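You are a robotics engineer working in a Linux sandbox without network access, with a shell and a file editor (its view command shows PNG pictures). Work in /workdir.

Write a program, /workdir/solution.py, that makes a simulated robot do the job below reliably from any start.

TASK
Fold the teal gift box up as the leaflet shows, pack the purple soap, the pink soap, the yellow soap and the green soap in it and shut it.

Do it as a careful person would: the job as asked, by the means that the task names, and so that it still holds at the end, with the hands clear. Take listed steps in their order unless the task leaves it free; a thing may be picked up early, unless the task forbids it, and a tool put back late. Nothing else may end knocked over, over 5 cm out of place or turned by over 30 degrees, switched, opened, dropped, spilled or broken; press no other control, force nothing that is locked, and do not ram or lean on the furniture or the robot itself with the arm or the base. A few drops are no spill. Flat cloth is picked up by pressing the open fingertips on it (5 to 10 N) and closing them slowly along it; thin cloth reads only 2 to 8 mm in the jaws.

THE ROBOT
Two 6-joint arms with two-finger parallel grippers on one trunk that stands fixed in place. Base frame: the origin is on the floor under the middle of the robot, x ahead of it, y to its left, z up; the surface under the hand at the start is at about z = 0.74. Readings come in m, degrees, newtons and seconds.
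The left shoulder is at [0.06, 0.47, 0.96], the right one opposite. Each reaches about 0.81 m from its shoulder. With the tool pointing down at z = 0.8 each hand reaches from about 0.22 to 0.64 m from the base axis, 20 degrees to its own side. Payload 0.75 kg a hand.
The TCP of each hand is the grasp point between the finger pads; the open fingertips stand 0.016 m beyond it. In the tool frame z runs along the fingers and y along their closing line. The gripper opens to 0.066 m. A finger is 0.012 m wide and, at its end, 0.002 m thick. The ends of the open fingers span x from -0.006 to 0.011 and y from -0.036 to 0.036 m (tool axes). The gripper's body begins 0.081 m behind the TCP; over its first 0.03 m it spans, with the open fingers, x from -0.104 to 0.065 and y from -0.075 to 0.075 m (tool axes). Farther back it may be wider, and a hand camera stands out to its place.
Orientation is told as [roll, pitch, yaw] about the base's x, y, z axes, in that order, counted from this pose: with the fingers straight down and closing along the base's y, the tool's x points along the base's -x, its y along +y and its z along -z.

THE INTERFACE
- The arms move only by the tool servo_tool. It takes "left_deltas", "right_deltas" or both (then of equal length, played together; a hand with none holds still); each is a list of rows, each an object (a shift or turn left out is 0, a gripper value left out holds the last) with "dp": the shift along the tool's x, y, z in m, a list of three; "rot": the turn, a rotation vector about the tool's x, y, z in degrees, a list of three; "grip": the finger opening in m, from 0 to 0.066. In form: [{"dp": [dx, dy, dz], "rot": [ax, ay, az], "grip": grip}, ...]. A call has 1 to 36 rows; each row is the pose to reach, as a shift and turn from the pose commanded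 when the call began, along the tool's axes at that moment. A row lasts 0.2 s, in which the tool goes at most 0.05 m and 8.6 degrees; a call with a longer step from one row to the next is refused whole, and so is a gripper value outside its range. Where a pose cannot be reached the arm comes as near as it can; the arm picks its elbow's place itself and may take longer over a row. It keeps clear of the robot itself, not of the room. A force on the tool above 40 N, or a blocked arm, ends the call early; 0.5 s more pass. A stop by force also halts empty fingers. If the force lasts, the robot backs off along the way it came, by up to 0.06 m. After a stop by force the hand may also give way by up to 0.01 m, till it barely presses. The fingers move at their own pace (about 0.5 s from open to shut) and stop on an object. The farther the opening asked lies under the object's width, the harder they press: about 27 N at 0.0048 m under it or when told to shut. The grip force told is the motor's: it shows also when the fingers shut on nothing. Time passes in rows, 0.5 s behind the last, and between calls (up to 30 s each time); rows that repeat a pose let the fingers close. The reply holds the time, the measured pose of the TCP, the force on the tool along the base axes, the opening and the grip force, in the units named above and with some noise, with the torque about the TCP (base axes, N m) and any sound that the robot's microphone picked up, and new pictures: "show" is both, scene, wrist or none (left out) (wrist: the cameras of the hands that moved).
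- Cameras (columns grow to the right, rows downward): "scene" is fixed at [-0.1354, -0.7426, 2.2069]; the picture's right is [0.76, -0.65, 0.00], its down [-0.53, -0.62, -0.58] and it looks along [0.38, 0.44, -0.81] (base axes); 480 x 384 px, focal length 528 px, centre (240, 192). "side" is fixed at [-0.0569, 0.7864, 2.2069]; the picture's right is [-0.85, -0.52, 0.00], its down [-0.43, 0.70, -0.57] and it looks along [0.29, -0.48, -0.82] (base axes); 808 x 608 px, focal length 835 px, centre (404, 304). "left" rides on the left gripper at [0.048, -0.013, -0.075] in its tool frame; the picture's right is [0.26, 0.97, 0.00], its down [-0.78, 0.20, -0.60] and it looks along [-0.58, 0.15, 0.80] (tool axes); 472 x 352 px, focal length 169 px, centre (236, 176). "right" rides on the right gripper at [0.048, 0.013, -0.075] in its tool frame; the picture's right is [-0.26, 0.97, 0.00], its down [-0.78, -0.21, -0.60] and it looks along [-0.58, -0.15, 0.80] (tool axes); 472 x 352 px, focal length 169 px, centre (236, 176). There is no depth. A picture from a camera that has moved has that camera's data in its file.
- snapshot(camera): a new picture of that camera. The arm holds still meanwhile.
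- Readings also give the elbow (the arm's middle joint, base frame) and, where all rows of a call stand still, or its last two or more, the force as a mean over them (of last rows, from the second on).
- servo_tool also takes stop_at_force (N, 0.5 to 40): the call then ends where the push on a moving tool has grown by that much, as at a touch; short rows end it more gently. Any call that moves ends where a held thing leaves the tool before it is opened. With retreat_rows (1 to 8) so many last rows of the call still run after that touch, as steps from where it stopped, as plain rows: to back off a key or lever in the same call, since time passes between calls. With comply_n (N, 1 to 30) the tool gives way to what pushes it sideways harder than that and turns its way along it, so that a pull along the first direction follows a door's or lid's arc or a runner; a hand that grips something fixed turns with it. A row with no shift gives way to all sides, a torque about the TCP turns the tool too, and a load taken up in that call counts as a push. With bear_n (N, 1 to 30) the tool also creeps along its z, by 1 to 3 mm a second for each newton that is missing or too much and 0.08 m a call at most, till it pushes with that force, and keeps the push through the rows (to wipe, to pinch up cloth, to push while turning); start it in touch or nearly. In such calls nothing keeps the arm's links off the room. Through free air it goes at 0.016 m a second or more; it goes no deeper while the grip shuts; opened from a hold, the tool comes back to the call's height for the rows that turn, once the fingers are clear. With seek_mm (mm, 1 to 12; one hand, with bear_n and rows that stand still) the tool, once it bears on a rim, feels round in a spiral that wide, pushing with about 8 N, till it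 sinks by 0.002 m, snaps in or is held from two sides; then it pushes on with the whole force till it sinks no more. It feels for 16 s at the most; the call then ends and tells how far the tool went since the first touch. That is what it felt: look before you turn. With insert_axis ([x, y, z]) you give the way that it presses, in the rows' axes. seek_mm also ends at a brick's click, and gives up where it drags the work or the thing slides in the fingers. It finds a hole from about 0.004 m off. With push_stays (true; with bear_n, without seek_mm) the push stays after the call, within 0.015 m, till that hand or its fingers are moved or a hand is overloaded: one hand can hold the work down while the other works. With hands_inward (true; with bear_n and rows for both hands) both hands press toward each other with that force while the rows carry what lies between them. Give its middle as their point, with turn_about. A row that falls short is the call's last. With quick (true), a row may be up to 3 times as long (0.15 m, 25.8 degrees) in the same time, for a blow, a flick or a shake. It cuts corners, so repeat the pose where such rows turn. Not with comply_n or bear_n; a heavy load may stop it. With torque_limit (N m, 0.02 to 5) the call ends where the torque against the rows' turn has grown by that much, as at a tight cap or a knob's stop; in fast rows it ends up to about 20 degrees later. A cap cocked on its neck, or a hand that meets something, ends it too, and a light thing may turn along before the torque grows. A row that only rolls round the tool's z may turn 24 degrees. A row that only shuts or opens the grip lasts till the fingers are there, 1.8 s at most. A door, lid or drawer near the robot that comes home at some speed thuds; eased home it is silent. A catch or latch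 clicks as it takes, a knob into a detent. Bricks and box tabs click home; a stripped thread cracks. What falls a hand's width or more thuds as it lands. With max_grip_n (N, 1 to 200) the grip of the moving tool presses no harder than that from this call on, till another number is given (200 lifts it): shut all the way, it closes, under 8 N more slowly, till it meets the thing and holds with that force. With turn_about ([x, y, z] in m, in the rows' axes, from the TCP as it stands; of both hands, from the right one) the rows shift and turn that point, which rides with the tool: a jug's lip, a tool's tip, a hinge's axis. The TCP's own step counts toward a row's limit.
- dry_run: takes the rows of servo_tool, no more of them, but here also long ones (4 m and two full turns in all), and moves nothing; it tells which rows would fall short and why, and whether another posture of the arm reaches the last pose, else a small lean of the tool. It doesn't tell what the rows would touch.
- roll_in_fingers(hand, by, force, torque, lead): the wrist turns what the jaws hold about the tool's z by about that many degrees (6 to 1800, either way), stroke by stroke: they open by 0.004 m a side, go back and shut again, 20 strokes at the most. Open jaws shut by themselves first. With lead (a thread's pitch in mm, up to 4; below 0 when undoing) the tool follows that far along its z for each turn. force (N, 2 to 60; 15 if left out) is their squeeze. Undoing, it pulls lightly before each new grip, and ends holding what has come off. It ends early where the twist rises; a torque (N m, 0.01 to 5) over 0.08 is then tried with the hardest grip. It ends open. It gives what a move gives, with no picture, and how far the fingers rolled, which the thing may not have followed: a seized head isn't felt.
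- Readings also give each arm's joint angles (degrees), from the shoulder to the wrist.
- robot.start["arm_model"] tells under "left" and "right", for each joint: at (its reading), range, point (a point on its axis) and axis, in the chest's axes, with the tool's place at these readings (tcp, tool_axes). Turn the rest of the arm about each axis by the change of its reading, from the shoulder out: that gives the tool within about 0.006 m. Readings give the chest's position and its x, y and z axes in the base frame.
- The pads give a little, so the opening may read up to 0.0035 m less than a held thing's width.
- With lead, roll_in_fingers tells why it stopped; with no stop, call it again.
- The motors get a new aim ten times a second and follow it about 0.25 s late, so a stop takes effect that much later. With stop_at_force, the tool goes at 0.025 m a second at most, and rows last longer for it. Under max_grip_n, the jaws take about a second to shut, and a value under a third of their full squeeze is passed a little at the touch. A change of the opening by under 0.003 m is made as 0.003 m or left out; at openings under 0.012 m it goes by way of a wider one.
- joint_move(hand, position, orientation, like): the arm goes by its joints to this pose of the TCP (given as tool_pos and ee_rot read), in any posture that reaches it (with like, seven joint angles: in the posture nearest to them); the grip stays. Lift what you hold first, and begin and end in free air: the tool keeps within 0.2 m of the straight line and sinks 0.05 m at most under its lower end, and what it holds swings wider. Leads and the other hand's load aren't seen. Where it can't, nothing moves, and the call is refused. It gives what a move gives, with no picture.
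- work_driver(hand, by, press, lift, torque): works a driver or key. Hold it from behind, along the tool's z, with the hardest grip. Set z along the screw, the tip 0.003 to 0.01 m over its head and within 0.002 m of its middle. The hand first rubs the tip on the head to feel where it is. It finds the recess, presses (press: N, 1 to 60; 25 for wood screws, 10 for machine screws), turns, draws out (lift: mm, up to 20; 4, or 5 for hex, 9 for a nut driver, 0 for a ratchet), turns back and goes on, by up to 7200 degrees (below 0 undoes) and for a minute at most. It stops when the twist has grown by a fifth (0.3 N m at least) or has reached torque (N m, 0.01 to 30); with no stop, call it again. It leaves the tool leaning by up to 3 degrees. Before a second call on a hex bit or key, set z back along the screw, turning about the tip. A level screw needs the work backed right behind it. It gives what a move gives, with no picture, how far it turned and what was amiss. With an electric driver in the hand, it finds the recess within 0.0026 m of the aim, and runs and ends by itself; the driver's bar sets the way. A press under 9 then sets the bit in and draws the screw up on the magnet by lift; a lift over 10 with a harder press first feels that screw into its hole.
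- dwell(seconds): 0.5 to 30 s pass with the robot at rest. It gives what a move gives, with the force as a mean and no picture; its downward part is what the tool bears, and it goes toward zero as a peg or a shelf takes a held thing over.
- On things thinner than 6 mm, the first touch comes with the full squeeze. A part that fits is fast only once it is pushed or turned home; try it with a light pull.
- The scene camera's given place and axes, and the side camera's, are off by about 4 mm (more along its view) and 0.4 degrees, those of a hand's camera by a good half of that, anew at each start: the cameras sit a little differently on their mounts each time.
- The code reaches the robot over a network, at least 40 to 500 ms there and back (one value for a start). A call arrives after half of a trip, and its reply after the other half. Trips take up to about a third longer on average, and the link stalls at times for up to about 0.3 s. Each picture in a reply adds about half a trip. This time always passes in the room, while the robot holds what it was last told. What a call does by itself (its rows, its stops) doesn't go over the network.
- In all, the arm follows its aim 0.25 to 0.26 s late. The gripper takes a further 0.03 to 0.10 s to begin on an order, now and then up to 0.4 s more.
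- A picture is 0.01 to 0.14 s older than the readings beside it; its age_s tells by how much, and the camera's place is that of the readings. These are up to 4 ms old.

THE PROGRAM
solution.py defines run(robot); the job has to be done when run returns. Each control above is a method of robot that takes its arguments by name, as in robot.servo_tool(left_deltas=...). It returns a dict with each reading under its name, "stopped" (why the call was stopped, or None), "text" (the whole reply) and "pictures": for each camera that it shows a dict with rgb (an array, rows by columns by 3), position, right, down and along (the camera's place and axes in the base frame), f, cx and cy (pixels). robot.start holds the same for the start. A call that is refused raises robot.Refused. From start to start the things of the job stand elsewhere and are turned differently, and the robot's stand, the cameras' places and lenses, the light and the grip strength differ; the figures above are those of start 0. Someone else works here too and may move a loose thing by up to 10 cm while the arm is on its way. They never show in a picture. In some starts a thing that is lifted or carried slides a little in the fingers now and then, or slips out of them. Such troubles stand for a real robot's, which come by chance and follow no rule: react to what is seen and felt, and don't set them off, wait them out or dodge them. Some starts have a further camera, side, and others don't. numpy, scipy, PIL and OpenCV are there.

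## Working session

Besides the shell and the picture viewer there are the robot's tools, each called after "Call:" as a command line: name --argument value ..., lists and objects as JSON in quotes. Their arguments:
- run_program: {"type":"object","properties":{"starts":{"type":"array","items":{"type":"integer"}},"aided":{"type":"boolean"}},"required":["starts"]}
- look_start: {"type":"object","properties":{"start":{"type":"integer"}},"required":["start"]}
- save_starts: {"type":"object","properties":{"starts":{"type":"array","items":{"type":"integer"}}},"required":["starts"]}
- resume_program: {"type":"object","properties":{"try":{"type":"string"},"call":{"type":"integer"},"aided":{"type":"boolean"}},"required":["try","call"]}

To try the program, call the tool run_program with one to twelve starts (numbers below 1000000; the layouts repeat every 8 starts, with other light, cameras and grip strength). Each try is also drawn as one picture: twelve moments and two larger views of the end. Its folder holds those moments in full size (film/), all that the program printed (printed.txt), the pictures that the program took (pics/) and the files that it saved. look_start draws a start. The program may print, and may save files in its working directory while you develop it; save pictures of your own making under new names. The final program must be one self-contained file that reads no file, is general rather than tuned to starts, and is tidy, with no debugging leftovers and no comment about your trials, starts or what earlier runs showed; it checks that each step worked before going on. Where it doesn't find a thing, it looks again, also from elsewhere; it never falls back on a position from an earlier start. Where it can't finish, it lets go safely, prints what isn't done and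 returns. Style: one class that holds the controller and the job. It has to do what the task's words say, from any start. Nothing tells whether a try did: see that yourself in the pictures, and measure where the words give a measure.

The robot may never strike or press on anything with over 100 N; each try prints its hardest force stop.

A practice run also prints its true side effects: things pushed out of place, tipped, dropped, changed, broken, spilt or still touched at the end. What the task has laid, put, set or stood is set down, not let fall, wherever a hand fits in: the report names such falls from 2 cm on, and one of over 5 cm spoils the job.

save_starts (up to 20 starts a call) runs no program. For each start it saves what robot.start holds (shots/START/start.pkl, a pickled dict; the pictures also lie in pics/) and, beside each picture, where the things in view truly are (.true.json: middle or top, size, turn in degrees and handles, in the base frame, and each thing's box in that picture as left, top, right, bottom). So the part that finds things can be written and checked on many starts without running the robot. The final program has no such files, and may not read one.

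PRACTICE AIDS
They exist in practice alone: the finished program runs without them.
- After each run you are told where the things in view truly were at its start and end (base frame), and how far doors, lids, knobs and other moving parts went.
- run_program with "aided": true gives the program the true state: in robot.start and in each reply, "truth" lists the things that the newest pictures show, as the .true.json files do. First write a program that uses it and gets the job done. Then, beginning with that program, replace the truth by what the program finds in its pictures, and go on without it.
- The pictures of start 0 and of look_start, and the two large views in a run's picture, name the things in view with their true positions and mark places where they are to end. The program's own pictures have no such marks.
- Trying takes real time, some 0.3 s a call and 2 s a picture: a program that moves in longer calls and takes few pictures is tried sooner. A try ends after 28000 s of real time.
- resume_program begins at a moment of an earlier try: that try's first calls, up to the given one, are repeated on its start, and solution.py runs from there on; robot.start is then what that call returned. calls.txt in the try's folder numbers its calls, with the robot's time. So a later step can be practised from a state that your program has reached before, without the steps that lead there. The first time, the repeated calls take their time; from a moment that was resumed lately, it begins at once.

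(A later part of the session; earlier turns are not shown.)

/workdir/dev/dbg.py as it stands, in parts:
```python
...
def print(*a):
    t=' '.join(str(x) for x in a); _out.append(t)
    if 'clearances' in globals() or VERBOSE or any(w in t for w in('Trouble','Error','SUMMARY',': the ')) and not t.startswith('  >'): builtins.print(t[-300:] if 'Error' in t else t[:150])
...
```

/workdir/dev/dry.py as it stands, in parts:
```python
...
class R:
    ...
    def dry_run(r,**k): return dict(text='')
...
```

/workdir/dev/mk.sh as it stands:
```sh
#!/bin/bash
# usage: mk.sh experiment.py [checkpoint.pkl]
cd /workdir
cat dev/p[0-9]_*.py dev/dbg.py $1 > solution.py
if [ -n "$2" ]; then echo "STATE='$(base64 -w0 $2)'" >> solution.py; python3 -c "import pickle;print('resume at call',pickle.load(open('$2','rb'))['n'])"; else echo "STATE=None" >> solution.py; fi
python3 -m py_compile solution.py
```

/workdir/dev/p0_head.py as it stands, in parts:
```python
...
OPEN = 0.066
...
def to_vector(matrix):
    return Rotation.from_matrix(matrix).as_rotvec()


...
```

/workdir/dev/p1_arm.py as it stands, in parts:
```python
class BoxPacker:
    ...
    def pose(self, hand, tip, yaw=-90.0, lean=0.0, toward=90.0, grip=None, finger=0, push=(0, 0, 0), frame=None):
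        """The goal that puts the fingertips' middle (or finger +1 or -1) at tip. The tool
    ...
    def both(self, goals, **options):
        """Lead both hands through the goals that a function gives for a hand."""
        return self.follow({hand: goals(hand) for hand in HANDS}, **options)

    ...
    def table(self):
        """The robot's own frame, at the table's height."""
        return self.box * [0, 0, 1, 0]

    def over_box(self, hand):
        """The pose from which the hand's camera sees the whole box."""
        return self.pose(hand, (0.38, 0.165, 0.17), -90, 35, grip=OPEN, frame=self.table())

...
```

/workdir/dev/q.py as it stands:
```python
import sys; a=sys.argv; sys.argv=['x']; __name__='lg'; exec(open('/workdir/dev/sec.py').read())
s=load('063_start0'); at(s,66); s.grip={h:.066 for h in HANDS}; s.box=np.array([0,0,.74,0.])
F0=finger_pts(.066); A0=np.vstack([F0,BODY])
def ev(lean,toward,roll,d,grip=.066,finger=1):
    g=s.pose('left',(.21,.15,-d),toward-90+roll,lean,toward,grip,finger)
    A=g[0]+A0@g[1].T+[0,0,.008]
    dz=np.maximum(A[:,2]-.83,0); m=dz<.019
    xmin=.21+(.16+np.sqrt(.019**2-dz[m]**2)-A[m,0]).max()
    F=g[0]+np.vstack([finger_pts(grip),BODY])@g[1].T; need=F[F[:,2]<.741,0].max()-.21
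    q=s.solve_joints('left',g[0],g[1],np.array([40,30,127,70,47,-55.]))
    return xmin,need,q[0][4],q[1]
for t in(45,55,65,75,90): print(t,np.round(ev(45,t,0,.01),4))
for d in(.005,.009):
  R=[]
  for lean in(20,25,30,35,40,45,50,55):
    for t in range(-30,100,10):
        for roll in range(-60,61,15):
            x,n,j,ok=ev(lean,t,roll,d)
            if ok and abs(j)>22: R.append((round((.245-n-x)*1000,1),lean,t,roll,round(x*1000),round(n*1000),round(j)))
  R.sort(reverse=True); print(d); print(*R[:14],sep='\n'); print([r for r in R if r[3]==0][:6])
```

```bash
cd /workdir && grep -hE "^(left|right) " runs/05[56]_start4/printed.txt; head -c 900 runs/055_start4/printed.txt; sed -i "s/print(\*R\[:14\],sep='\\\\n')/[builtins.print(r) for r in R[:14]]/" dev/q.py; python3 dev/q.py; grep -h "out of reach" runs/0[0-6]*/printed.txt | cut -c1-260 | sort | uniq | head -12
```

```text
left sc65 l45 z-0.01 0.2138
left sc65 l45 z0.02 0.2028
left sc55 l45 z-0.01 0.2091
left sc45 l45 z-0.01 0.2138
left sc90 l45 z0 0.2028
left ear 0.2028
left hold 0.2497
right sc65 l45 z-0.01 0.2138
right sc65 l45 z0.02 0.2028
right sc55 l45 z-0.01 0.2091
right sc45 l45 z-0.01 0.2138
right sc90 l45 z0 0.2028
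right ear 0.2028
right hold 0.2497
left cmd-true [11.5478 -2.9376  9.491 ] [-1.8758  3.7637  5.3451]
right cmd-true [ 6.5335  2.854  -0.1389] [ 0.9121 -3.5934  1.0256]
survey: the left hand cannot reach [0.283 0.174 0.814]
  > 21 left hand out of reach, approached as far as the arm can: row 26 (row 26: the arm would meet the robot's body; short by 0.006 m and 6.0 degrees)
survey: the arm was stopped: out of reach
  > 33 left hand out of reach, approached as far as the arm can: row 26 (row 26: the arm would meet the robot's body; short by 0.004 m and 4.0 degrees)
survey: the arm was stopped: out of reach
n main
    job(s)
    ~~~^^^
  File "solution.py", line 1419, in job
    f(); s.ck(str(i+1)); s.done=i+1
    ~^^
  File "solution.py", line 1279, in prepare
    raise Trouble("the flat box is not found")
<run_path>.Trouble: the flat box is not found

SUMMARY done 0 calls 36 back=-0 front=-0 inner=-0 lbe=0 lfe=-0 ls=0 lw=0 lid=-0 rbe=0 rfe=0 rs=0 rw=0 top=-0 tuck=0
45 [ 0.2169  0.0288 50.3274  1.    ]
55 [ 0.2153  0.0266 45.6583  1.    ]
65 [ 0.2244  0.0237 41.7685  1.    ]
75 [ 0.2324  0.02   38.9805  1.    ]
90 [ 0.2425  0.0133 37.162   1.    ]
0.005
(np.float64(51.2), 20, -30, -60, 184, 9, 55)
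(np.float64(50.8), 25, -30, -60, 184, 10, 62)
(np.float64(49.0), 30, -30, -60, 184, 12, 68)
(np.float64(47.4), 35, 40, 60, 184, 13, 47)
(np.float64(47.2), 40, 50, 60, 184, 13, 46)
(np.float64(46.9), 35, -30, -60, 184, 14, 74)
(np.float64(46.5), 35, 50, 60, 187, 11, 42)
(np.float64(45.8), 30, 30, 60, 186, 13, 48)
(np.float64(45.7), 45, 60, 60, 186, 13, 45)
(np.float64(45.7), 35, 30, 60, 184, 15, 52)
(np.float64(45.4), 40, 40, 60, 184, 16, 51)
(np.float64(44.9), 45, 50, 60, 184, 16, 50)
(np.float64(44.6), 40, -30, -60, 184, 17, 80)
(np.float64(44.3), 40, 60, 60, 189, 11, 41)
[(np.float64(13.7), 35, 50, 0, 219, 12, 39), (np.float64(13.4), 40, 50, 0, 217, 15, 44), (np.float64(13.2), 45, 50, 0, 214, 18, 48), (np.float64(13.1)
0.009
(np.float64(49.6), 20, -30, -60, 184, 11, 55)
(np.float64(47.7), 25, -30, -60, 184, 13, 61)
(np.float64(45.4), 30, -30, -60, 184, 15, 67)
(np.float64(43.0), 35, -30, -60, 184, 18, 73)
(np.float64(41.0), 35, 30, 60, 184, 20, 52)
(np.float64(40.5), 40, -30, -60, 184, 21, 79)
(np.float64(40.0), 40, 50, 60, 188, 17, 45)
(np.float64(39.6), 40, 40, 60, 184, 21, 51)
(np.float64(39.2), 35, 40, 60, 189, 17, 47)
(np.float64(38.6), 20, -20, -60, 194, 12, 52)
(np.float64(38.0), 40, 60, 60, 193, 14, 40)
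(np.float64(37.5), 25, -20, -60, 193, 15, 58)
(np.float64(37.1), 35, 50, 60, 193, 15, 41)
(np.float64(36.4), 40, 30, 60, 184, 25, 56)
[(np.float64(6.4), 35, 50, 0, 219, 19, 39), (np.float64(6.0), 40, 50, 0, 217, 22, 43), (np.float64(5.6), 45, 50, 0, 214, 25, 48), (np.float64(3.5), 30
    raise Trouble("the arm was stopped: " + str(reply["stopped"] or "out of reach"))
  > 20 left hand out of reach, approached as far as the arm can: row 15 (row 15: the arm would meet the robot's body; short by 0.003 m and 1.0 degrees)
  > 21 left hand out of reach, approached as far as the arm can: row 26 (row 26: the arm would meet the robot's body; short by 0.006 m and 6.0 degrees)
  > 33 left hand out of reach, approached as far as the arm can: row 26 (row 26: the arm would meet the robot's body; short by 0.004 m and 4.0 degrees)
  > 85 left hand out of reach, approached as far as the arm can: row 19 (row 19: the arm would meet the robot's body; short by 0.014 m and 0.0 degrees)
  > cal left hand out of reach, approached as far as the arm can: row 1 (row 1: joint 6 at its end (1 is at the shoulder); short by 0.002 m and 6.0 degrees)
  > cal left hand out of reach, approached as far as the arm can: row 13 (row 13: joint 6 at its end (1 is at the shoulder); short by 0.0 m and 8.0 degrees)
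<run_path>.Trouble: the arm was stopped: out of reach
right hand out of reach, approached as far as the arm can: row 1 (row 1: the arm is stretched; short by 0.024 m and 0.0 degrees)
right hand out of reach, approached as far as the arm can: row 2 (row 2: the arm is stretched; short by 0.026 m and 0.0 degrees)
right hand out of reach, approached as far as the arm can: row 7 (row 7: the arm is stretched; short by 0.025 m and 2.0 degrees)
survey: the arm was stopped: out of reach
```

```bash
cd /workdir && cat > dev/e26.py <<'E'
VERBOSE=True
def main(s):
    s.both(lambda h:[s.over_box(h)],free=True)
    def ok(h,g):
        o,A=s.command[h]; mid=(g[0]+[.04,0,.1],g[1])
        rows=[{"dp":(A.T@(p-o)).tolist(),"rot":np.degrees(to_vector(A.T@R)).tolist(),"grip":.066} for p,R in (mid,g[:2])]
        r=s.robot.dry_run(**{h+'_deltas':rows}); s.txt=r['text']
        return 'short' not in r['text'] or 'no row' in r['text'].lower()
    h='left'
    for l in (35,45):
     for roll in (0,15,30):
      row=[]
      for z in (-.016,-.004):
       for t in (65,78,90):
        lo,hi=.18,.244
        for _ in range(5):
            m=(lo+hi)/2
            if ok(h,s.pose(h,(m,.14,z),t-90+roll,l,t,OPEN,1,frame=s.table())): hi=m
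            else: lo=m
        row.append(round(hi*1000))
      print(l,roll,row)
E
dev/mk.sh dev/e26.py
```

```text
(no output)
```

Call:
run_program --starts '[0]' --aided true

```text
start 0: the program ran to its end; ended at 34 s after 181 calls; force stops 0; side effects: none; picture: runs/064_start0/film.png
truly, at the start (base frame, m): teal gift box middle [0.388, -0.002, 0.741], turned -101.0 degrees; purple soap middle [0.404, 0.27, 0.749], turned -46.0 degrees; teal gift box inside top [0.389, -0.002, 0.743], turned -101.0 degrees; pink soap middle [0.604, 0.185, 0.749], turned -60.0 degrees; yellow soap middle [0.395, -0.284, 0.749], turned -68.0 degrees; green soap middle [0.506, -0.23, 0.749], turned -107.0 degrees; teal gift box right back ear middle [0.441, -0.146, 0.741], turned to 0.0 degrees (shut 90.0, open 0.0); teal gift box right side middle [0.363, -0.131, 0.741], turned to 0.0 degrees (shut 90.0, open 0.0); teal gift box right lid wing middle [0.519, -0.151, 0.741], turned to 0.0 degrees (shut 90.0, open 0.0); teal gift box right front ear middle [0.283, -0.116, 0.741], turned to 0.0 degrees (shut 90.0, open 0.0); teal gift box back wall middle [0.466, -0.017, 0.741], turned to -0.0 degrees (shut 90.0, open 0.0); teal gift box left front ear middle [0.333, 0.143, 0.741], turned to 0.0 degrees (shut 90.0, open 0.0); teal gift box left side middle [0.413, 0.128, 0.741], turned to 0.0 degrees (shut 90.0, open 0.0); teal gift box lid middle [0.539, -0.031, 0.741], turned to -0.0 degrees (shut 90.0, open 0.0); teal gift box front wall middle [0.309, 0.013, 0.741], turned to -0.0 degrees (shut 90.0, open 0.0); teal gift box wall top middle [0.286, 0.018, 0.741], turned to -0.0 degrees (shut 90.0, open 0.0)
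truly, at the end (base frame, m): teal gift box middle [0.388, -0.002, 0.741], turned -101.0 degrees; purple soap middle [0.404, 0.27, 0.749], turned -46.0 degrees; teal gift box inside top [0.389, -0.002, 0.743], turned -101.0 degrees; pink soap middle [0.604, 0.185, 0.749], turned -60.0 degrees; yellow soap middle [0.395, -0.284, 0.749], turned -68.0 degrees; green soap middle [0.506, -0.23, 0.749], turned -107.0 degrees; teal gift box left side middle [0.413, 0.128, 0.741], turned to 0.0 degrees (shut 90.0, open 0.0); teal gift box left front ear middle [0.333, 0.143, 0.741], turned to 0.0 degrees (shut 90.0, open 0.0); teal gift box right side middle [0.363, -0.131, 0.741], turned to 0.0 degrees (shut 90.0, open 0.0); teal gift box right back ear middle [0.441, -0.146, 0.741], turned to 0.0 degrees (shut 90.0, open 0.0); teal gift box left back ear middle [0.49, 0.113, 0.741], turned to 0.0 degrees (shut 90.0, open 0.0); teal gift box right front ear middle [0.283, -0.116, 0.741], turned to 0.0 degrees (shut 90.0, open 0.0); teal gift box right lid wing middle [0.519, -0.151, 0.741], turned to 0.0 degrees (shut 90.0, open 0.0); teal gift box front wall middle [0.309, 0.013, 0.741], turned to -0.0 degrees (shut 90.0, open 0.0); teal gift box wall top middle [0.286, 0.018, 0.741], turned to -0.0 degrees (shut 90.0, open 0.0); teal gift box back wall middle [0.466, -0.017, 0.741], turned to -0.0 degrees (shut 90.0, open 0.0)
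truly, parts that move: teal gift box right back ear turns from 90 (shut) to 0 (open) degrees: 0 at the start, 0 to 0 on the way, 0 at the end; teal gift box right side turns from 90 (shut) to 0 (open) degrees: 0 at the start, 0 to 0 on the way, 0 at the end; teal gift box right lid wing turns from 90 (shut) to 0 (open) degrees: 0 at the start, 0 to 0 on the way, 0 at the end; teal gift box right front ear turns from 90 (shut) to 0 (open) degrees: 0 at the start, 0 to 0 on the way, 0 at the end; teal gift box back wall turns from 90 (shut) to 0 (open) degrees: -0 at the start, -0 to -0 on the way, -0 at the end; teal gift box left front ear turns from 90 (shut) to 0 (open) degrees: 0 at the start, 0 to 0 on the way, 0 at the end; teal gift box left side turns from 90 (shut) to 0 (open) degrees: 0 at the start, 0 to 0 on the way, 0 at the end; teal gift box lid turns from 90 (shut) to 0 (open) degrees: -0 at the start, -0 to -0 on the way, -0 at the end
35 0 [222, 230, 236, 210, 202, 202]
35 15 [210, 214, 212, 190, 196, 206]
35 30 [188, 198, 208, 188, 200, 208]
45 0 [216, 230, 238, 212, 222, 228]
45 15 [204, 212, 216, 186, 194, 206]
45 30 [184, 198, 208, 184, 198, 208]
SUMMARY done 0 calls 1 back=-0 front=-0 lbe=0 lfe=0 ls=0 lid=-0 rbe=0 rfe=0 rs=0 rw=0 top=-0
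```

```bash
cd /workdir && ls dev && wc -l dev/p*.py && cat dev/p0_head.py dev/p1_arm.py
```

```text
base0.py
calan.py
calfit.py
dbg.py
dry.py
e1.py
e10.py
e11.py
e12.py
e13.py
e13a.py
e14.py
e15.py
e16.py
e17.py
e18.py
e19.py
e2.py
e20.py
e21.py
e22.py
e23.py
e24.py
e25.py
e26.py
e3.py
e4.py
e5.py
e6.py
e7.py
e8.py
e8a.py
e9.py
final.py
fing.py
fingba.py
from.py
from.sh
full.py
geo.py
kin.py
lagv.py
lg.py
mk.sh
model.py
old
old_p2_cal.txt
p0_head.py
p1_arm.py
p2_cal.py
p4_fold.py
q.py
relook.py
sec.py
stiff.py
stiff2.py
stiff3.py
stops.py
topv.py
tv.py
v.py
  180 dev/p0_head.py
  334 dev/p1_arm.py
  398 dev/p2_cal.py
  466 dev/p4_fold.py
 1378 total
import re
from contextlib import suppress
from functools import partial

import cv2
import numpy as np
from scipy.ndimage import map_coordinates
from scipy.optimize import least_squares
from scipy.spatial.transform import Rotation

HANDS = ("left", "right")
SIGN = {"left": 1, "right": -1}
OTHER = {"left": "right", "right": "left"}
X, Y, Z = np.eye(3)
DOWN = np.diag([-1.0, 1.0, -1.0])  # tool axes at roll, pitch, yaw = 0
TIP = np.array([0.0015, 0.0, 0.016])  # middle of the fingertips, tool frame
OPEN = 0.066
CARD = 0.003
SOAP = np.array([0.062, 0.036, 0.018])
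SOAP_HUES = {"purple": (240, 305), "pink": (315, 375), "yellow": (44, 75), "green": (100, 152)}
SLOTS = (0.073, 0.0245, -0.0245, -0.073)  # the soaps' places across the tray
CLEAR = 0.21  # the folding needs the table free this far to both sides
STIFFNESS = np.array([0.75, 4.8, 5.0, 0.5, 0.9, 0.2])  # of the joints, N m per degree

# How far joint offsets (degrees), the box (m, degrees) and a single picture's camera (mm, degrees) may be off.
SURVEY_SPREAD = {"offset": [1, 1, 1, 3, 3, 3], "box": [0.01, 0.01, 0.003, 2], "camera": [1.2] * 3 + [0.25] * 3}
LOOK_SPREAD = {"offset": [0.2, 0.2, 0.2, 0.5, 0.5, 0.5], "box": [0.01, 0.01, 0.0002, 4], "camera": [0.3] * 3 + [0.1] * 3}

# Silhouette edges of the +y finger (tool frame, y counted from the jaw face).
FINGER_EDGES = np.array([
    [[-0.0012, 0.0001, 0.0160], [-0.0204, 0.0054, -0.0366]],
    [[-0.0018, 0.0002, 0.0150], [0.0040, 0.0001, 0.0165]],
    [[0.0074, 0.0034, 0.0186], [0.0174, 0.0222, -0.0284]],
    [[-0.0186, 0.0079, -0.0590], [-0.0186, 0.0079, -0.0694]]])


def turn(axis, degrees):
    axis = np.asarray(axis, float)
    return Rotation.from_rotvec(np.radians(degrees) * axis / np.linalg.norm(axis)).as_matrix()


def from_vector(vector):
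    return Rotation.from_rotvec(vector).as_matrix()


def to_vector(matrix):
    return Rotation.from_matrix(matrix).as_rotvec()


def mirrored(points):
    return [(x, -y) for x, y in points[::-1]]


def blank_panels():
    """The cut pattern in the box frame (x toward the lid, y to the left):
    name -> (parent, point on the crease, crease axis, outline)."""
    def whole(half):
        return half + mirrored(half)

    panels = {
        "base": (None, None, None, whole([(-0.0592, 0.1114), (0.0592, 0.1114)])),
        "front": ("base", (-0.0592, 0), Y, whole([(-0.1002, 0.1114), (-0.0592, 0.1114)])),
        "top": ("front", (-0.1002, 0), Y, whole([(-0.1069, 0.109), (-0.1002, 0.109)])),
        "inner": ("top", (-0.1069, 0), Y, whole([(-0.145, 0.1067), (-0.1069, 0.109)])),
        "back": ("base", (0.0592, 0), -Y, whole([(0.0592, 0.1114), (0.1003, 0.1114)])),
        "lid": ("back", (0.1003, 0), -Y, whole([(0.1003, 0.108), (0.2087, 0.108)])),
        "tuck": ("lid", (0.2087, 0), -Y, whole([(0.2087, 0.1017), (0.2407, 0.091)]))}
    for hand, sign in SIGN.items():
        put = list if sign > 0 else mirrored
        side = hand + " side"
        ear = [(0.0557, 0.1145), (0.0557, 0.151), (0.086, 0.151), (0.106, 0.140), (0.106, 0.1145)]
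        panels[side] = ("base", (0, sign * 0.1114), sign * X, put(
            [(-0.0557, 0.1114), (-0.0557, 0.1528), (0.0557, 0.1528), (0.0557, 0.1114)]))
        panels[hand + " front ear"] = (side, (-0.0557, 0), Y, put([(-x, y) for x, y in ear[::-1]]))
        panels[hand + " back ear"] = (side, (0.0557, 0), -Y, put(ear))
        panels[hand + " wing"] = ("lid", (0, sign * 0.107), sign * X, put(
            [(0.106, 0.107), (0.1123, 0.121), (0.1267, 0.1317), (0.1443, 0.140),
             (0.189, 0.140), (0.2017, 0.107)]))
    return panels


def blank_map():
    """Each panel's number, from 1, on a 1 mm grid about the box frame's origin."""
    grid = np.zeros((1000, 1000), np.uint8)
    for number, (*_, outline) in enumerate(PANELS.values(), 1):
        cv2.fillPoly(grid, [np.round((np.array(outline)[:, ::-1] + 0.5) * 16000).astype(np.int32)], number, shift=4)
    return grid


def blank_rims():
    """Points round every panel: the panel's index, the point and the outward normal."""
    rims = []
    for index, (*_, outline) in enumerate(PANELS.values()):
        for start, end in zip(np.array(outline), np.roll(outline, -1, 0)):
            length = np.linalg.norm(end - start)
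            along = (end - start) / length
            for point in start + np.arange(0.003, length - 0.002, 0.004)[:, None] * along:
                on_tab = point[0] < -0.14 and 0.04 < abs(point[1]) < 0.082
                if not on_tab:
                    rims.append((index, [*point, 0], [-along[1], along[0], 0]))
    return [np.array(column) for column in zip(*rims)]


PANELS = blank_panels()
BLANK = blank_map()
RIMS = blank_rims()


def panel_poses(folds):
    """Rotation and shift of each panel in the box frame for these crease angles."""
    poses = {}
    for name, (parent, point, axis, _) in PANELS.items():
        if parent is None:
            poses[name] = (np.eye(3), np.zeros(3))
            continue
        rotation = turn(axis, folds.get(name, 0.0))
        pivot = np.array([*point, CARD / 2])
        outer, shift = poses[parent]
        poses[name] = (outer @ rotation, outer @ (pivot - rotation @ pivot) + shift)
    return poses


def placed_panels(box, folds):
    """Rotations and shifts of all panels in the base frame."""
    rotations, shifts = (np.array(column) for column in zip(*panel_poses(folds).values()))
    axes = turn(Z, box[3])
    return axes @ rotations, shifts @ axes.T + box[:3]


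def rays_through(view, pixels):
    return np.concatenate([(pixels - view["centre"]) / view["f"], np.ones_like(pixels[..., :1])], -1) @ view["axes"]


def covered(view, pixels, panels):
    """Which of these pixels show the card."""
    rotations, shifts = panels
    eyes = np.einsum("pij,pi->pj", rotations, view["position"] - shifts)[:, None]
    ways = rays_through(view, pixels) @ rotations
    reach = (CARD / 2 - eyes[..., 2]) / (ways[..., 2] + 1e-12)
    cells = np.clip((eyes[..., :2] + reach[..., None] * ways[..., :2]) * 1000 + 500.5, 0, 999).astype(int)
    return ((BLANK[cells[..., 0], cells[..., 1]] == np.arange(1, len(shifts) + 1)[:, None]) & (reach > 0)).any(0)


def project(view, points):
    local = (points - view["position"]) @ view["axes"].T
    depth = np.maximum(local[..., 2:], 1e-3)
    return view["centre"] + view["f"] * local[..., :2] / depth


def on_level(view, pixels, height):
    rays = rays_through(view, pixels)
    return view["position"] + rays * (height - view["position"][2]) / np.minimum(rays[..., 2:], -1e-3)


def profiles(image, pixels, normals, offsets):
    """The image sampled along a short line through each pixel."""
    at = pixels[:, None] + offsets[None, :, None] * normals[:, None] - 0.5
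    return map_coordinates(image, [at[..., 1], at[..., 0]], order=1, cval=np.nan)


def peaks(score, offsets):
    """Height and sub-sample place of each row's highest peak."""
    rows = np.arange(len(score))
    best = score.argmax(1)
    inner = np.clip(best, 2, score.shape[1] - 3)
    height = score[rows, best] * (best == inner)
    near = np.arange(-2, 3)
    weight = np.maximum(score[rows[:, None], inner[:, None] + near] - 0.6 * height[:, None], 1e-9)
    return height, (weight * offsets[inner[:, None] + near]).sum(1) / weight.sum(1)


def soften(residual, scale):
    """Residuals whose squares give a Cauchy loss."""
    return np.sign(residual) * scale * np.sqrt(np.log1p((residual / scale) ** 2))


class Trouble(Exception):
    """A step of the job did not work."""


class BoxPacker:
    def __init__(self, robot):
        self.robot = robot
        self.reading = robot.start
        self.chain = {hand: self.load_chain(robot.start["arm_model"][hand]) for hand in HANDS}
        self.offset = {hand: np.zeros(6) for hand in HANDS}  # true minus read joint angles
        self.calibrated = dict(self.offset)  # the offsets as the survey found them
        self.mount = {hand: np.zeros(6) for hand in HANDS}  # hand camera's error on its mount
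        self.grip = {hand: robot.start[hand + "_gripper_width"] for hand in HANDS}
        self.aim, self.command, self.heading, self.goal = {}, {}, {}, {}
        self.lag_data = {hand: [] for hand in HANDS}
        self.lag = {hand: self.fit_lag(hand) for hand in HANDS}
        for hand in HANDS:
            self.resync(hand)
        self.box = np.array([0, 0, 0.74, 0.0])  # x, y, z of the floor panel's middle, and its yaw
        self.folds = dict.fromkeys(PANELS, 0.0)  # the creases' angles
        self.edge = None  # x of the table's front edge
        self.soaps = {}  # x, y, z, yaw where each was last seen
        self.packed = {}  # the slot of each soap that is in the box

    # ---- arm kinematics ----

    def load_chain(self, model):
        used = [0, 1, 3, 4, 5, 6]
        chest = np.array(self.reading["chest position"])
        axis = np.array(model["axis"])[used]
        return {"at": np.array(model["at"])[used], "range": np.array(model["range"])[used],
                "point": np.array(model["point"])[used] + chest,
                "axis": axis / np.linalg.norm(axis, axis=1)[:, None],
                "tcp": np.array(model["tcp"]) + chest,
                "tool": Rotation.from_matrix(np.array(model["tool_axes"]).T).as_matrix()}

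    def links(self, hand, joints):
        """TCP, tool axes, and a point and the axis of each joint."""
        chain = self.chain[hand]
        turns = from_vector(chain["axis"] * np.radians(joints - chain["at"])[:, None])
        rotation, shift, points, axes = np.eye(3), np.zeros(3), [], []
        for point, axis, local in zip(chain["point"], chain["axis"], turns):
            points.append(rotation @ point + shift)
            axes.append(rotation @ axis)
            shift = rotation @ (point - local @ point) + shift
            rotation = rotation @ local
        return rotation @ chain["tcp"] + shift, rotation @ chain["tool"], np.array(points), np.array(axes)

    def solve_joints(self, hand, position, rotation, seed):
        """Joint angles near the seed for a TCP pose, and whether the arm can take them."""
        joints = np.array(seed, float)
        for _ in range(60):
            at, tool, points, axes = self.links(hand, joints)
            error = np.r_[position - at, to_vector(rotation @ tool.T)]
            if np.abs(error).max() < 1e-5:
                break
            jacobian = np.vstack([np.cross(axes, at - points).T, axes.T])
            step = np.degrees(np.linalg.solve(jacobian.T @ jacobian + 1e-6 * np.eye(6), jacobian.T @ error))
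            joints += step * min(1.0, 15.0 / np.abs(step).max())
        low, high = self.chain[hand]["range"].T
        inside = np.all(joints > low + 3) and np.all(joints < high - 3) and joints[2] > 20
        return joints, bool(inside and np.abs(error).max() < 1e-3)

    def read_pose(self, hand):
        rotation = Rotation.from_euler("xyz", self.reading[hand + "_ee_rot"], degrees=True).as_matrix()
        return np.array(self.reading[hand + "_tool_pos"]), rotation @ DOWN

    def read_joints(self, hand):
        coarse = np.array(self.reading[hand + "_joint angles"])[[0, 1, 3, 4, 5, 6]]
        return self.solve_joints(hand, *self.read_pose(hand), coarse)[0]

    def true_pose(self, hand, joints=None):
        joints = self.read_joints(hand) if joints is None else joints
        return self.links(hand, joints + self.offset[hand])[:2]

    # ---- soft joints: sag and friction are learned and fed forward ----

    def lag_terms(self, hand, joints, heading):
        """Per joint: its gravity load, the way it last moved, and a constant."""
        at, tool, points, axes = self.links(hand, joints)
        masses = [(1, 0.8, 0.3 * points[1] + 0.7 * points[2]), (2, 0.32, 0.4 * points[2] + 0.6 * points[3]),
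                  (3, 0.41, 0.3 * points[3] + 0.7 * points[4]), (4, 0.12, 0.5 * (points[4] + points[5])),
                  (5, 0.75, at + tool @ [-0.012, 0, -0.105])]
        load = np.zeros(6)
        for last, mass, centre in masses:
            arm = np.cross(centre - points[:last + 1], -9.81 * mass * Z)
            load[:last + 1] += (arm * axes[:last + 1]).sum(1)
        return np.stack([load, -heading, np.ones(6)], 1)

    def fit_lag(self, hand):
        prior = np.array([[0, 0.1, 0], [0.14, 0.75, 0], [0.11, 0.4, 0], [0, 0.15, 0], [0, 0.15, 0], [0, 0.15, 0]])
        spread = np.array([[0.01, 0.1, 0.2], [0.05, 0.3, 0.5], [0.05, 0.2, 0.3],
                           [0.2, 0.1, 0.2], [0.2, 0.1, 0.2], [0.01, 0.1, 0.2]])
        fitted = []
        for j in range(6):
            rows = [terms[j] / 0.15 for terms, _ in self.lag_data[hand][-25:]]
            values = [lag[j] / 0.15 for _, lag in self.lag_data[hand][-25:]]
            rows += list(np.diag(1 / spread[j]))
            values += list(prior[j] / spread[j])
            fitted.append(np.linalg.lstsq(np.array(rows), np.array(values), rcond=None)[0])
        return np.array(fitted)

    def resync(self, hand):
        """Start afresh from the measured pose, as the robot does after a stop."""
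        self.aim[hand] = self.read_joints(hand)
        self.command[hand] = self.links(hand, self.aim[hand])[:2]
        self.heading[hand] = np.zeros(6)
        self.rebase(hand)

    def call(self, control, **arguments):
        try:
            reply = getattr(self.robot, control)(**arguments)
        except self.robot.Refused as refusal:
            raise Trouble("the robot refused a move: %s" % refusal) from refusal
        if control not in ("snapshot", "dry_run"):
            self.reading = reply
        return reply

    def rows(self, hand, poses):
        origin, axes = self.command[hand]
        return [{"dp": (axes.T @ (position - origin)).tolist(), "rot": np.degrees(to_vector(axes.T @ rotation)).tolist(),
                 "grip": float(grip)} for position, rotation, grip in poses]

    def play(self, tracks, hold=1, show="none", free=False, **options):
        """Run both hands' lists of (read joint angles, grip, the joints' give), one row each."""
        commands = {}
        for hand, track in tracks.items():
            commands[hand] = []
            for joints, grip, give in track:
                self.heading[hand] = np.clip(self.heading[hand] + (joints - self.aim[hand]) / 0.08, -1, 1)
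                self.aim[hand], self.grip[hand] = joints, grip
                lag = (self.lag_terms(hand, joints, self.heading[hand]) * self.lag[hand]).sum(1)
                commands[hand].append((*self.links(hand, joints + give - lag)[:2], grip))
            commands[hand] += commands[hand][-1:] * hold
        count, first = len(next(iter(commands.values()))), 0
        while first < count:
            rows = {hand + "_deltas": self.rows(hand, poses[first:first + 36]) for hand, poses in commands.items()}
            reply = self.call("servo_tool", show=show if first + 36 >= count else "none", **rows, **options)
            if reply["stopped"] and "left the tool" in reply["stopped"]:
                first += int(re.search(r"row (\d+)", reply["stopped"]).group(1))
                first = min(first, count - 1)
                for hand in HANDS:
                    commands.setdefault(hand, [(*self.command[hand], self.grip[hand])] * count)
                    self.command[hand] = self.read_pose(hand)
            elif reply["stopped"] or "out of reach" in reply["text"]:
                for hand in HANDS if reply["stopped"] else commands:
                    self.resync(hand)
                raise Trouble("the arm was stopped: " + str(reply["stopped"] or "out of reach"))
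            else:
                first = min(first + 36, count)
                self.command.update({hand: poses[first - 1][:2] for hand, poses in commands.items()})
        if free:
            for hand in tracks:
                self.learn_lag(hand)
        return reply

    def learn_lag(self, hand):
        joints = self.read_joints(hand)
        lag = joints - self.solve_joints(hand, *self.command[hand], joints)[0]
        if np.abs(lag).max() < 4:
            self.lag_data[hand].append((self.lag_terms(hand, joints, self.heading[hand]), lag))
            self.lag[hand] = self.fit_lag(hand)

    def give(self, hand, joints, force):
        """By how much the joints give when the fingertips push with this force."""
        at, tool, points, axes = self.links(hand, joints)
        return np.cross(axes, at + tool @ TIP - points) @ force / STIFFNESS

    def tilt_and_roll(self, hand, start, goal):
        """The turn between two goals as a tilt and a roll, taken the way round that the wrist allows."""
        change = start[1].T @ goal[1]
        axis = np.cross(Z, change[:, 2])
        tilt = axis * np.arccos(np.clip(change[2, 2], -1, 1)) / (np.linalg.norm(axis) + 1e-12)
        roll = to_vector(from_vector(-tilt) @ change)[2]
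        if abs(roll) > 1:
            joints = self.solve_joints(hand, goal[0], start[1] @ from_vector(tilt), start[4])[0]
            sense = np.sign(self.links(hand, joints)[3][5] @ goal[1][:, 2])
            if abs(joints[5] + sense * np.degrees(roll)) > 180:
                roll -= np.sign(roll) * 2 * np.pi
        return tilt, roll * Z

    def follow(self, paths, step=0.025, swing=5.5, **options):
        """Lead the hands in step through lists of goals (true TCP position, rotation, grip, push)."""
        length = max(len(path) for path in paths.values())
        last = {hand: self.goal[hand] for hand in paths}
        tracks = {hand: [] for hand in paths}
        for index in range(length):
            goals = {hand: path[min(index, len(path) - 1)] for hand, path in paths.items()}
            tips = {hand: (last[hand][0] + last[hand][1] @ TIP, goals[hand][0] + goals[hand][1] @ TIP) for hand in paths}
            turns = {hand: self.tilt_and_roll(hand, last[hand], goals[hand]) for hand in paths}
            count = 1 + int(max(max(np.linalg.norm(tips[hand][1] - tips[hand][0]) / step,
                                    np.degrees(np.linalg.norm(sum(turns[hand]))) / swing,
                                    np.linalg.norm(goals[hand][3] - last[hand][3]) / 2.1) for hand in paths))
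            for hand, (position, rotation, grip, push) in goals.items():
                _, from_rotation, from_grip, from_push, joints = last[hand]
                grip = from_grip if grip is None else grip
                for part in np.arange(1, count + 1) / count:
                    axes = from_rotation @ from_vector(turns[hand][0] * part) @ from_vector(turns[hand][1] * part)
                    tip = tips[hand][0] + (tips[hand][1] - tips[hand][0]) * part
                    joints, possible = self.solve_joints(hand, tip - axes @ TIP, axes, joints)
                    if not possible:
                        raise Trouble("the %s hand cannot reach %s" % (hand, np.round(position, 3)))
                    give = self.give(hand, joints, from_push + (push - from_push) * part)
                    tracks[hand].append((joints - self.offset[hand], from_grip + (grip - from_grip) * part, give))
                last[hand] = (position, rotation, grip, push, joints)
        self.goal.update(last)
        return self.play(tracks, **options)

    def steer(self, paths, limit, **options):
        """Follow the paths goal by goal, and push up to limit harder where a soft waist joint gave way."""
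        extra = {hand: np.zeros(3) for hand in paths}
        for goals in zip(*paths.values()):
            self.follow({hand: [(*goal[:3], goal[3] + extra[hand])] for hand, goal in zip(paths, goals)}, **options)
            for hand in paths:
                at, tool, points, axes = self.links(hand, self.aim[hand])
                lever = np.cross(axes[0], at + tool @ TIP - points[0])
                force = extra[hand] + (self.aim[hand] - self.read_joints(hand))[0] * STIFFNESS[0] * lever / (lever @ lever)
                extra[hand] = force * min(1.0, limit / (np.linalg.norm(force) + 1e-9))
            self.report("steer")

    def rebase(self, hand):
        """Take the joints' present aim as the goal to go on from."""
        joints = self.aim[hand] + self.offset[hand]
        self.goal[hand] = (*self.links(hand, joints)[:2], self.grip[hand], np.zeros(3), joints)

    # ---- poses in the box frame, given for the left hand and mirrored for the right ----

    def box_frame(self, frame=None):
        frame = self.box if frame is None else frame
        return turn(Z, frame[3]), frame[:3]

    def pose(self, hand, tip, yaw=-90.0, lean=0.0, toward=90.0, grip=None, finger=0, push=(0, 0, 0), frame=None):
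        """The goal that puts the fingertips' middle (or finger +1 or -1) at tip. The tool
        is turned by yaw, then its wrist leans by lean toward that compass direction."""
        mirror = np.diag([1.0, SIGN[hand], 1.0])
        rotation = turn(turn(Z, toward) @ Y, lean) @ turn(Z, yaw) @ DOWN
        width = self.grip[hand] if grip is None else grip
        position = np.asarray(tip, float) - rotation @ (TIP + finger * width / 2 * Y)
        axes, origin = self.box_frame(frame)
        return origin + axes @ mirror @ position, axes @ mirror @ rotation @ mirror, grip, axes @ mirror @ push

    def tip(self, hand, finger=0):
        """Where the fingertips are now, in that hand's (mirrored) box frame."""
        position, rotation = self.true_pose(hand)
        width = self.reading[hand + "_gripper_width"]
        point = position + rotation @ (TIP + SIGN[hand] * finger * width / 2 * Y)
        axes, origin = self.box_frame()
        return axes.T @ (point - origin) * [1, SIGN[hand], 1]

    def headroom(self):
        """A height over the table that clears the box."""
        rotations, shifts = placed_panels(np.zeros(4), self.folds)
        return max(((rotations[RIMS[0], 2] * RIMS[1]).sum(1) + shifts[RIMS[0], 2]).max() + 0.028, 0.07)

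    def raised(self, goal, height=None):
        """The goal without push, lifted till both open fingertips are that high over the table."""
        position, rotation, grip = goal[:3]
        lowest = (position + rotation @ TIP)[2] - abs(rotation[2, 1]) * OPEN / 2 - self.box[2]
        height = self.headroom() if height is None else height
        return position + max(height - lowest, 0) * Z, rotation, grip, np.zeros(3)

    def travel(self, goals, height=None, **options):
        """Bring the hands to these goals by way of that height."""
        paths = {hand: [self.raised(self.goal[hand], height), self.raised(goal, height), goal]
                 for hand, goal in goals.items()}
        return self.follow(paths, free=True, **options)

    def both(self, goals, **options):
        """Lead both hands through the goals that a function gives for a hand."""
        return self.follow({hand: goals(hand) for hand in HANDS}, **options)

    def wait(self, seconds):
        self.call("dwell", seconds=seconds)

    def width(self, hand):
        return self.reading[hand + "_gripper_width"]

    def grasp(self, hands, force, least, most):
        """Shut the fingers with that force on something whose thickness lies between least and most."""
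        self.follow({hand: [(*self.goal[hand][:2], 0.0, self.goal[hand][3])] for hand in hands}, hold=5, max_grip_n=force)
        self.check_grip(hands, least, most)

    def check_grip(self, hands, least, most):
        for hand in hands:
            if not least < self.width(hand) < most:
                raise Trouble("the %s hand holds %.1f mm" % (hand, 1000 * self.width(hand)))

    def release(self, hands, width):
        self.follow({hand: [(*self.goal[hand][:2], width, np.zeros(3))] for hand in hands}, hold=2)

    def let_go(self, hand, height=None):
        self.follow({hand: [self.raised(self.goal[hand], -1), self.raised(self.goal[hand], height)]})

    def back_off(self):
        """Set down what is carried, open the fingers and draw both hands back the way that they point."""
        def draw(hand, shift, **options):
            position, rotation, grip = self.goal[hand][:3]
            with suppress(Trouble):
                self.follow({hand: [(position + shift, rotation, grip, np.zeros(3))]}, step=0.01, **options)
        for hand in HANDS:
            self.resync(hand)
        if self.carrier and self.width(self.carrier) > 0.012:
            draw(self.carrier, (0.008 - self.tip(self.carrier)[2]) * Z, stop_at_force=12)
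        self.carrier = None
        with suppress(Trouble):
            self.both(lambda hand: [(*self.goal[hand][:2], min(self.width(hand) + 0.025, OPEN), np.zeros(3))], hold=2)
        for hand in HANDS:
            draw(hand, -0.04 * self.goal[hand][1][:, 2])

    def reaches(self, hand, goal):
        return self.solve_joints(hand, goal[0], goal[1], self.goal[hand][4])[1]

    def room_missing(self, hand, goal):
        """How far a goal has to move away from the robot's body before the arm will take it."""
        poses = []
        for shift in (0.05 * X + 0.1 * Z, 0.05 * X, -0.003 * X):
            joints = self.solve_joints(hand, goal[0] + shift, goal[1], self.goal[hand][4])[0] - self.offset[hand]
            sag = (self.lag_terms(hand, joints, np.zeros(6)) * self.lag[hand]).sum(1)
            poses.append((*self.links(hand, joints - sag)[:2], OPEN))
        short = re.search(r"short by ([\d.]+) m", self.call("dry_run", **{hand + "_deltas": self.rows(hand, poses)})["text"])
        return float(short.group(1)) if short else 0.0

    def table(self):
        """The robot's own frame, at the table's height."""
        return self.box * [0, 0, 1, 0]

    def over_box(self, hand):
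        """The pose from which the hand's camera sees the whole box."""
        return self.pose(hand, (0.38, 0.165, 0.17), -90, 35, grip=OPEN, frame=self.table())

    def over_side(self, hand):
        """The pose from which the hand's camera sees its side of the table."""
        return self.pose(hand, (0.42, 0.33, 0.19), -90, 15, grip=OPEN, frame=self.table())

    def rise_to(self, pose, hands=HANDS):
        """Lift the hands over everything and take them to that pose."""
        self.follow({hand: [self.raised(self.goal[hand], -1), self.raised(self.goal[hand], self.headroom() + 0.03), pose(hand)]
                     for hand in hands}, hold=2, free=True)
```

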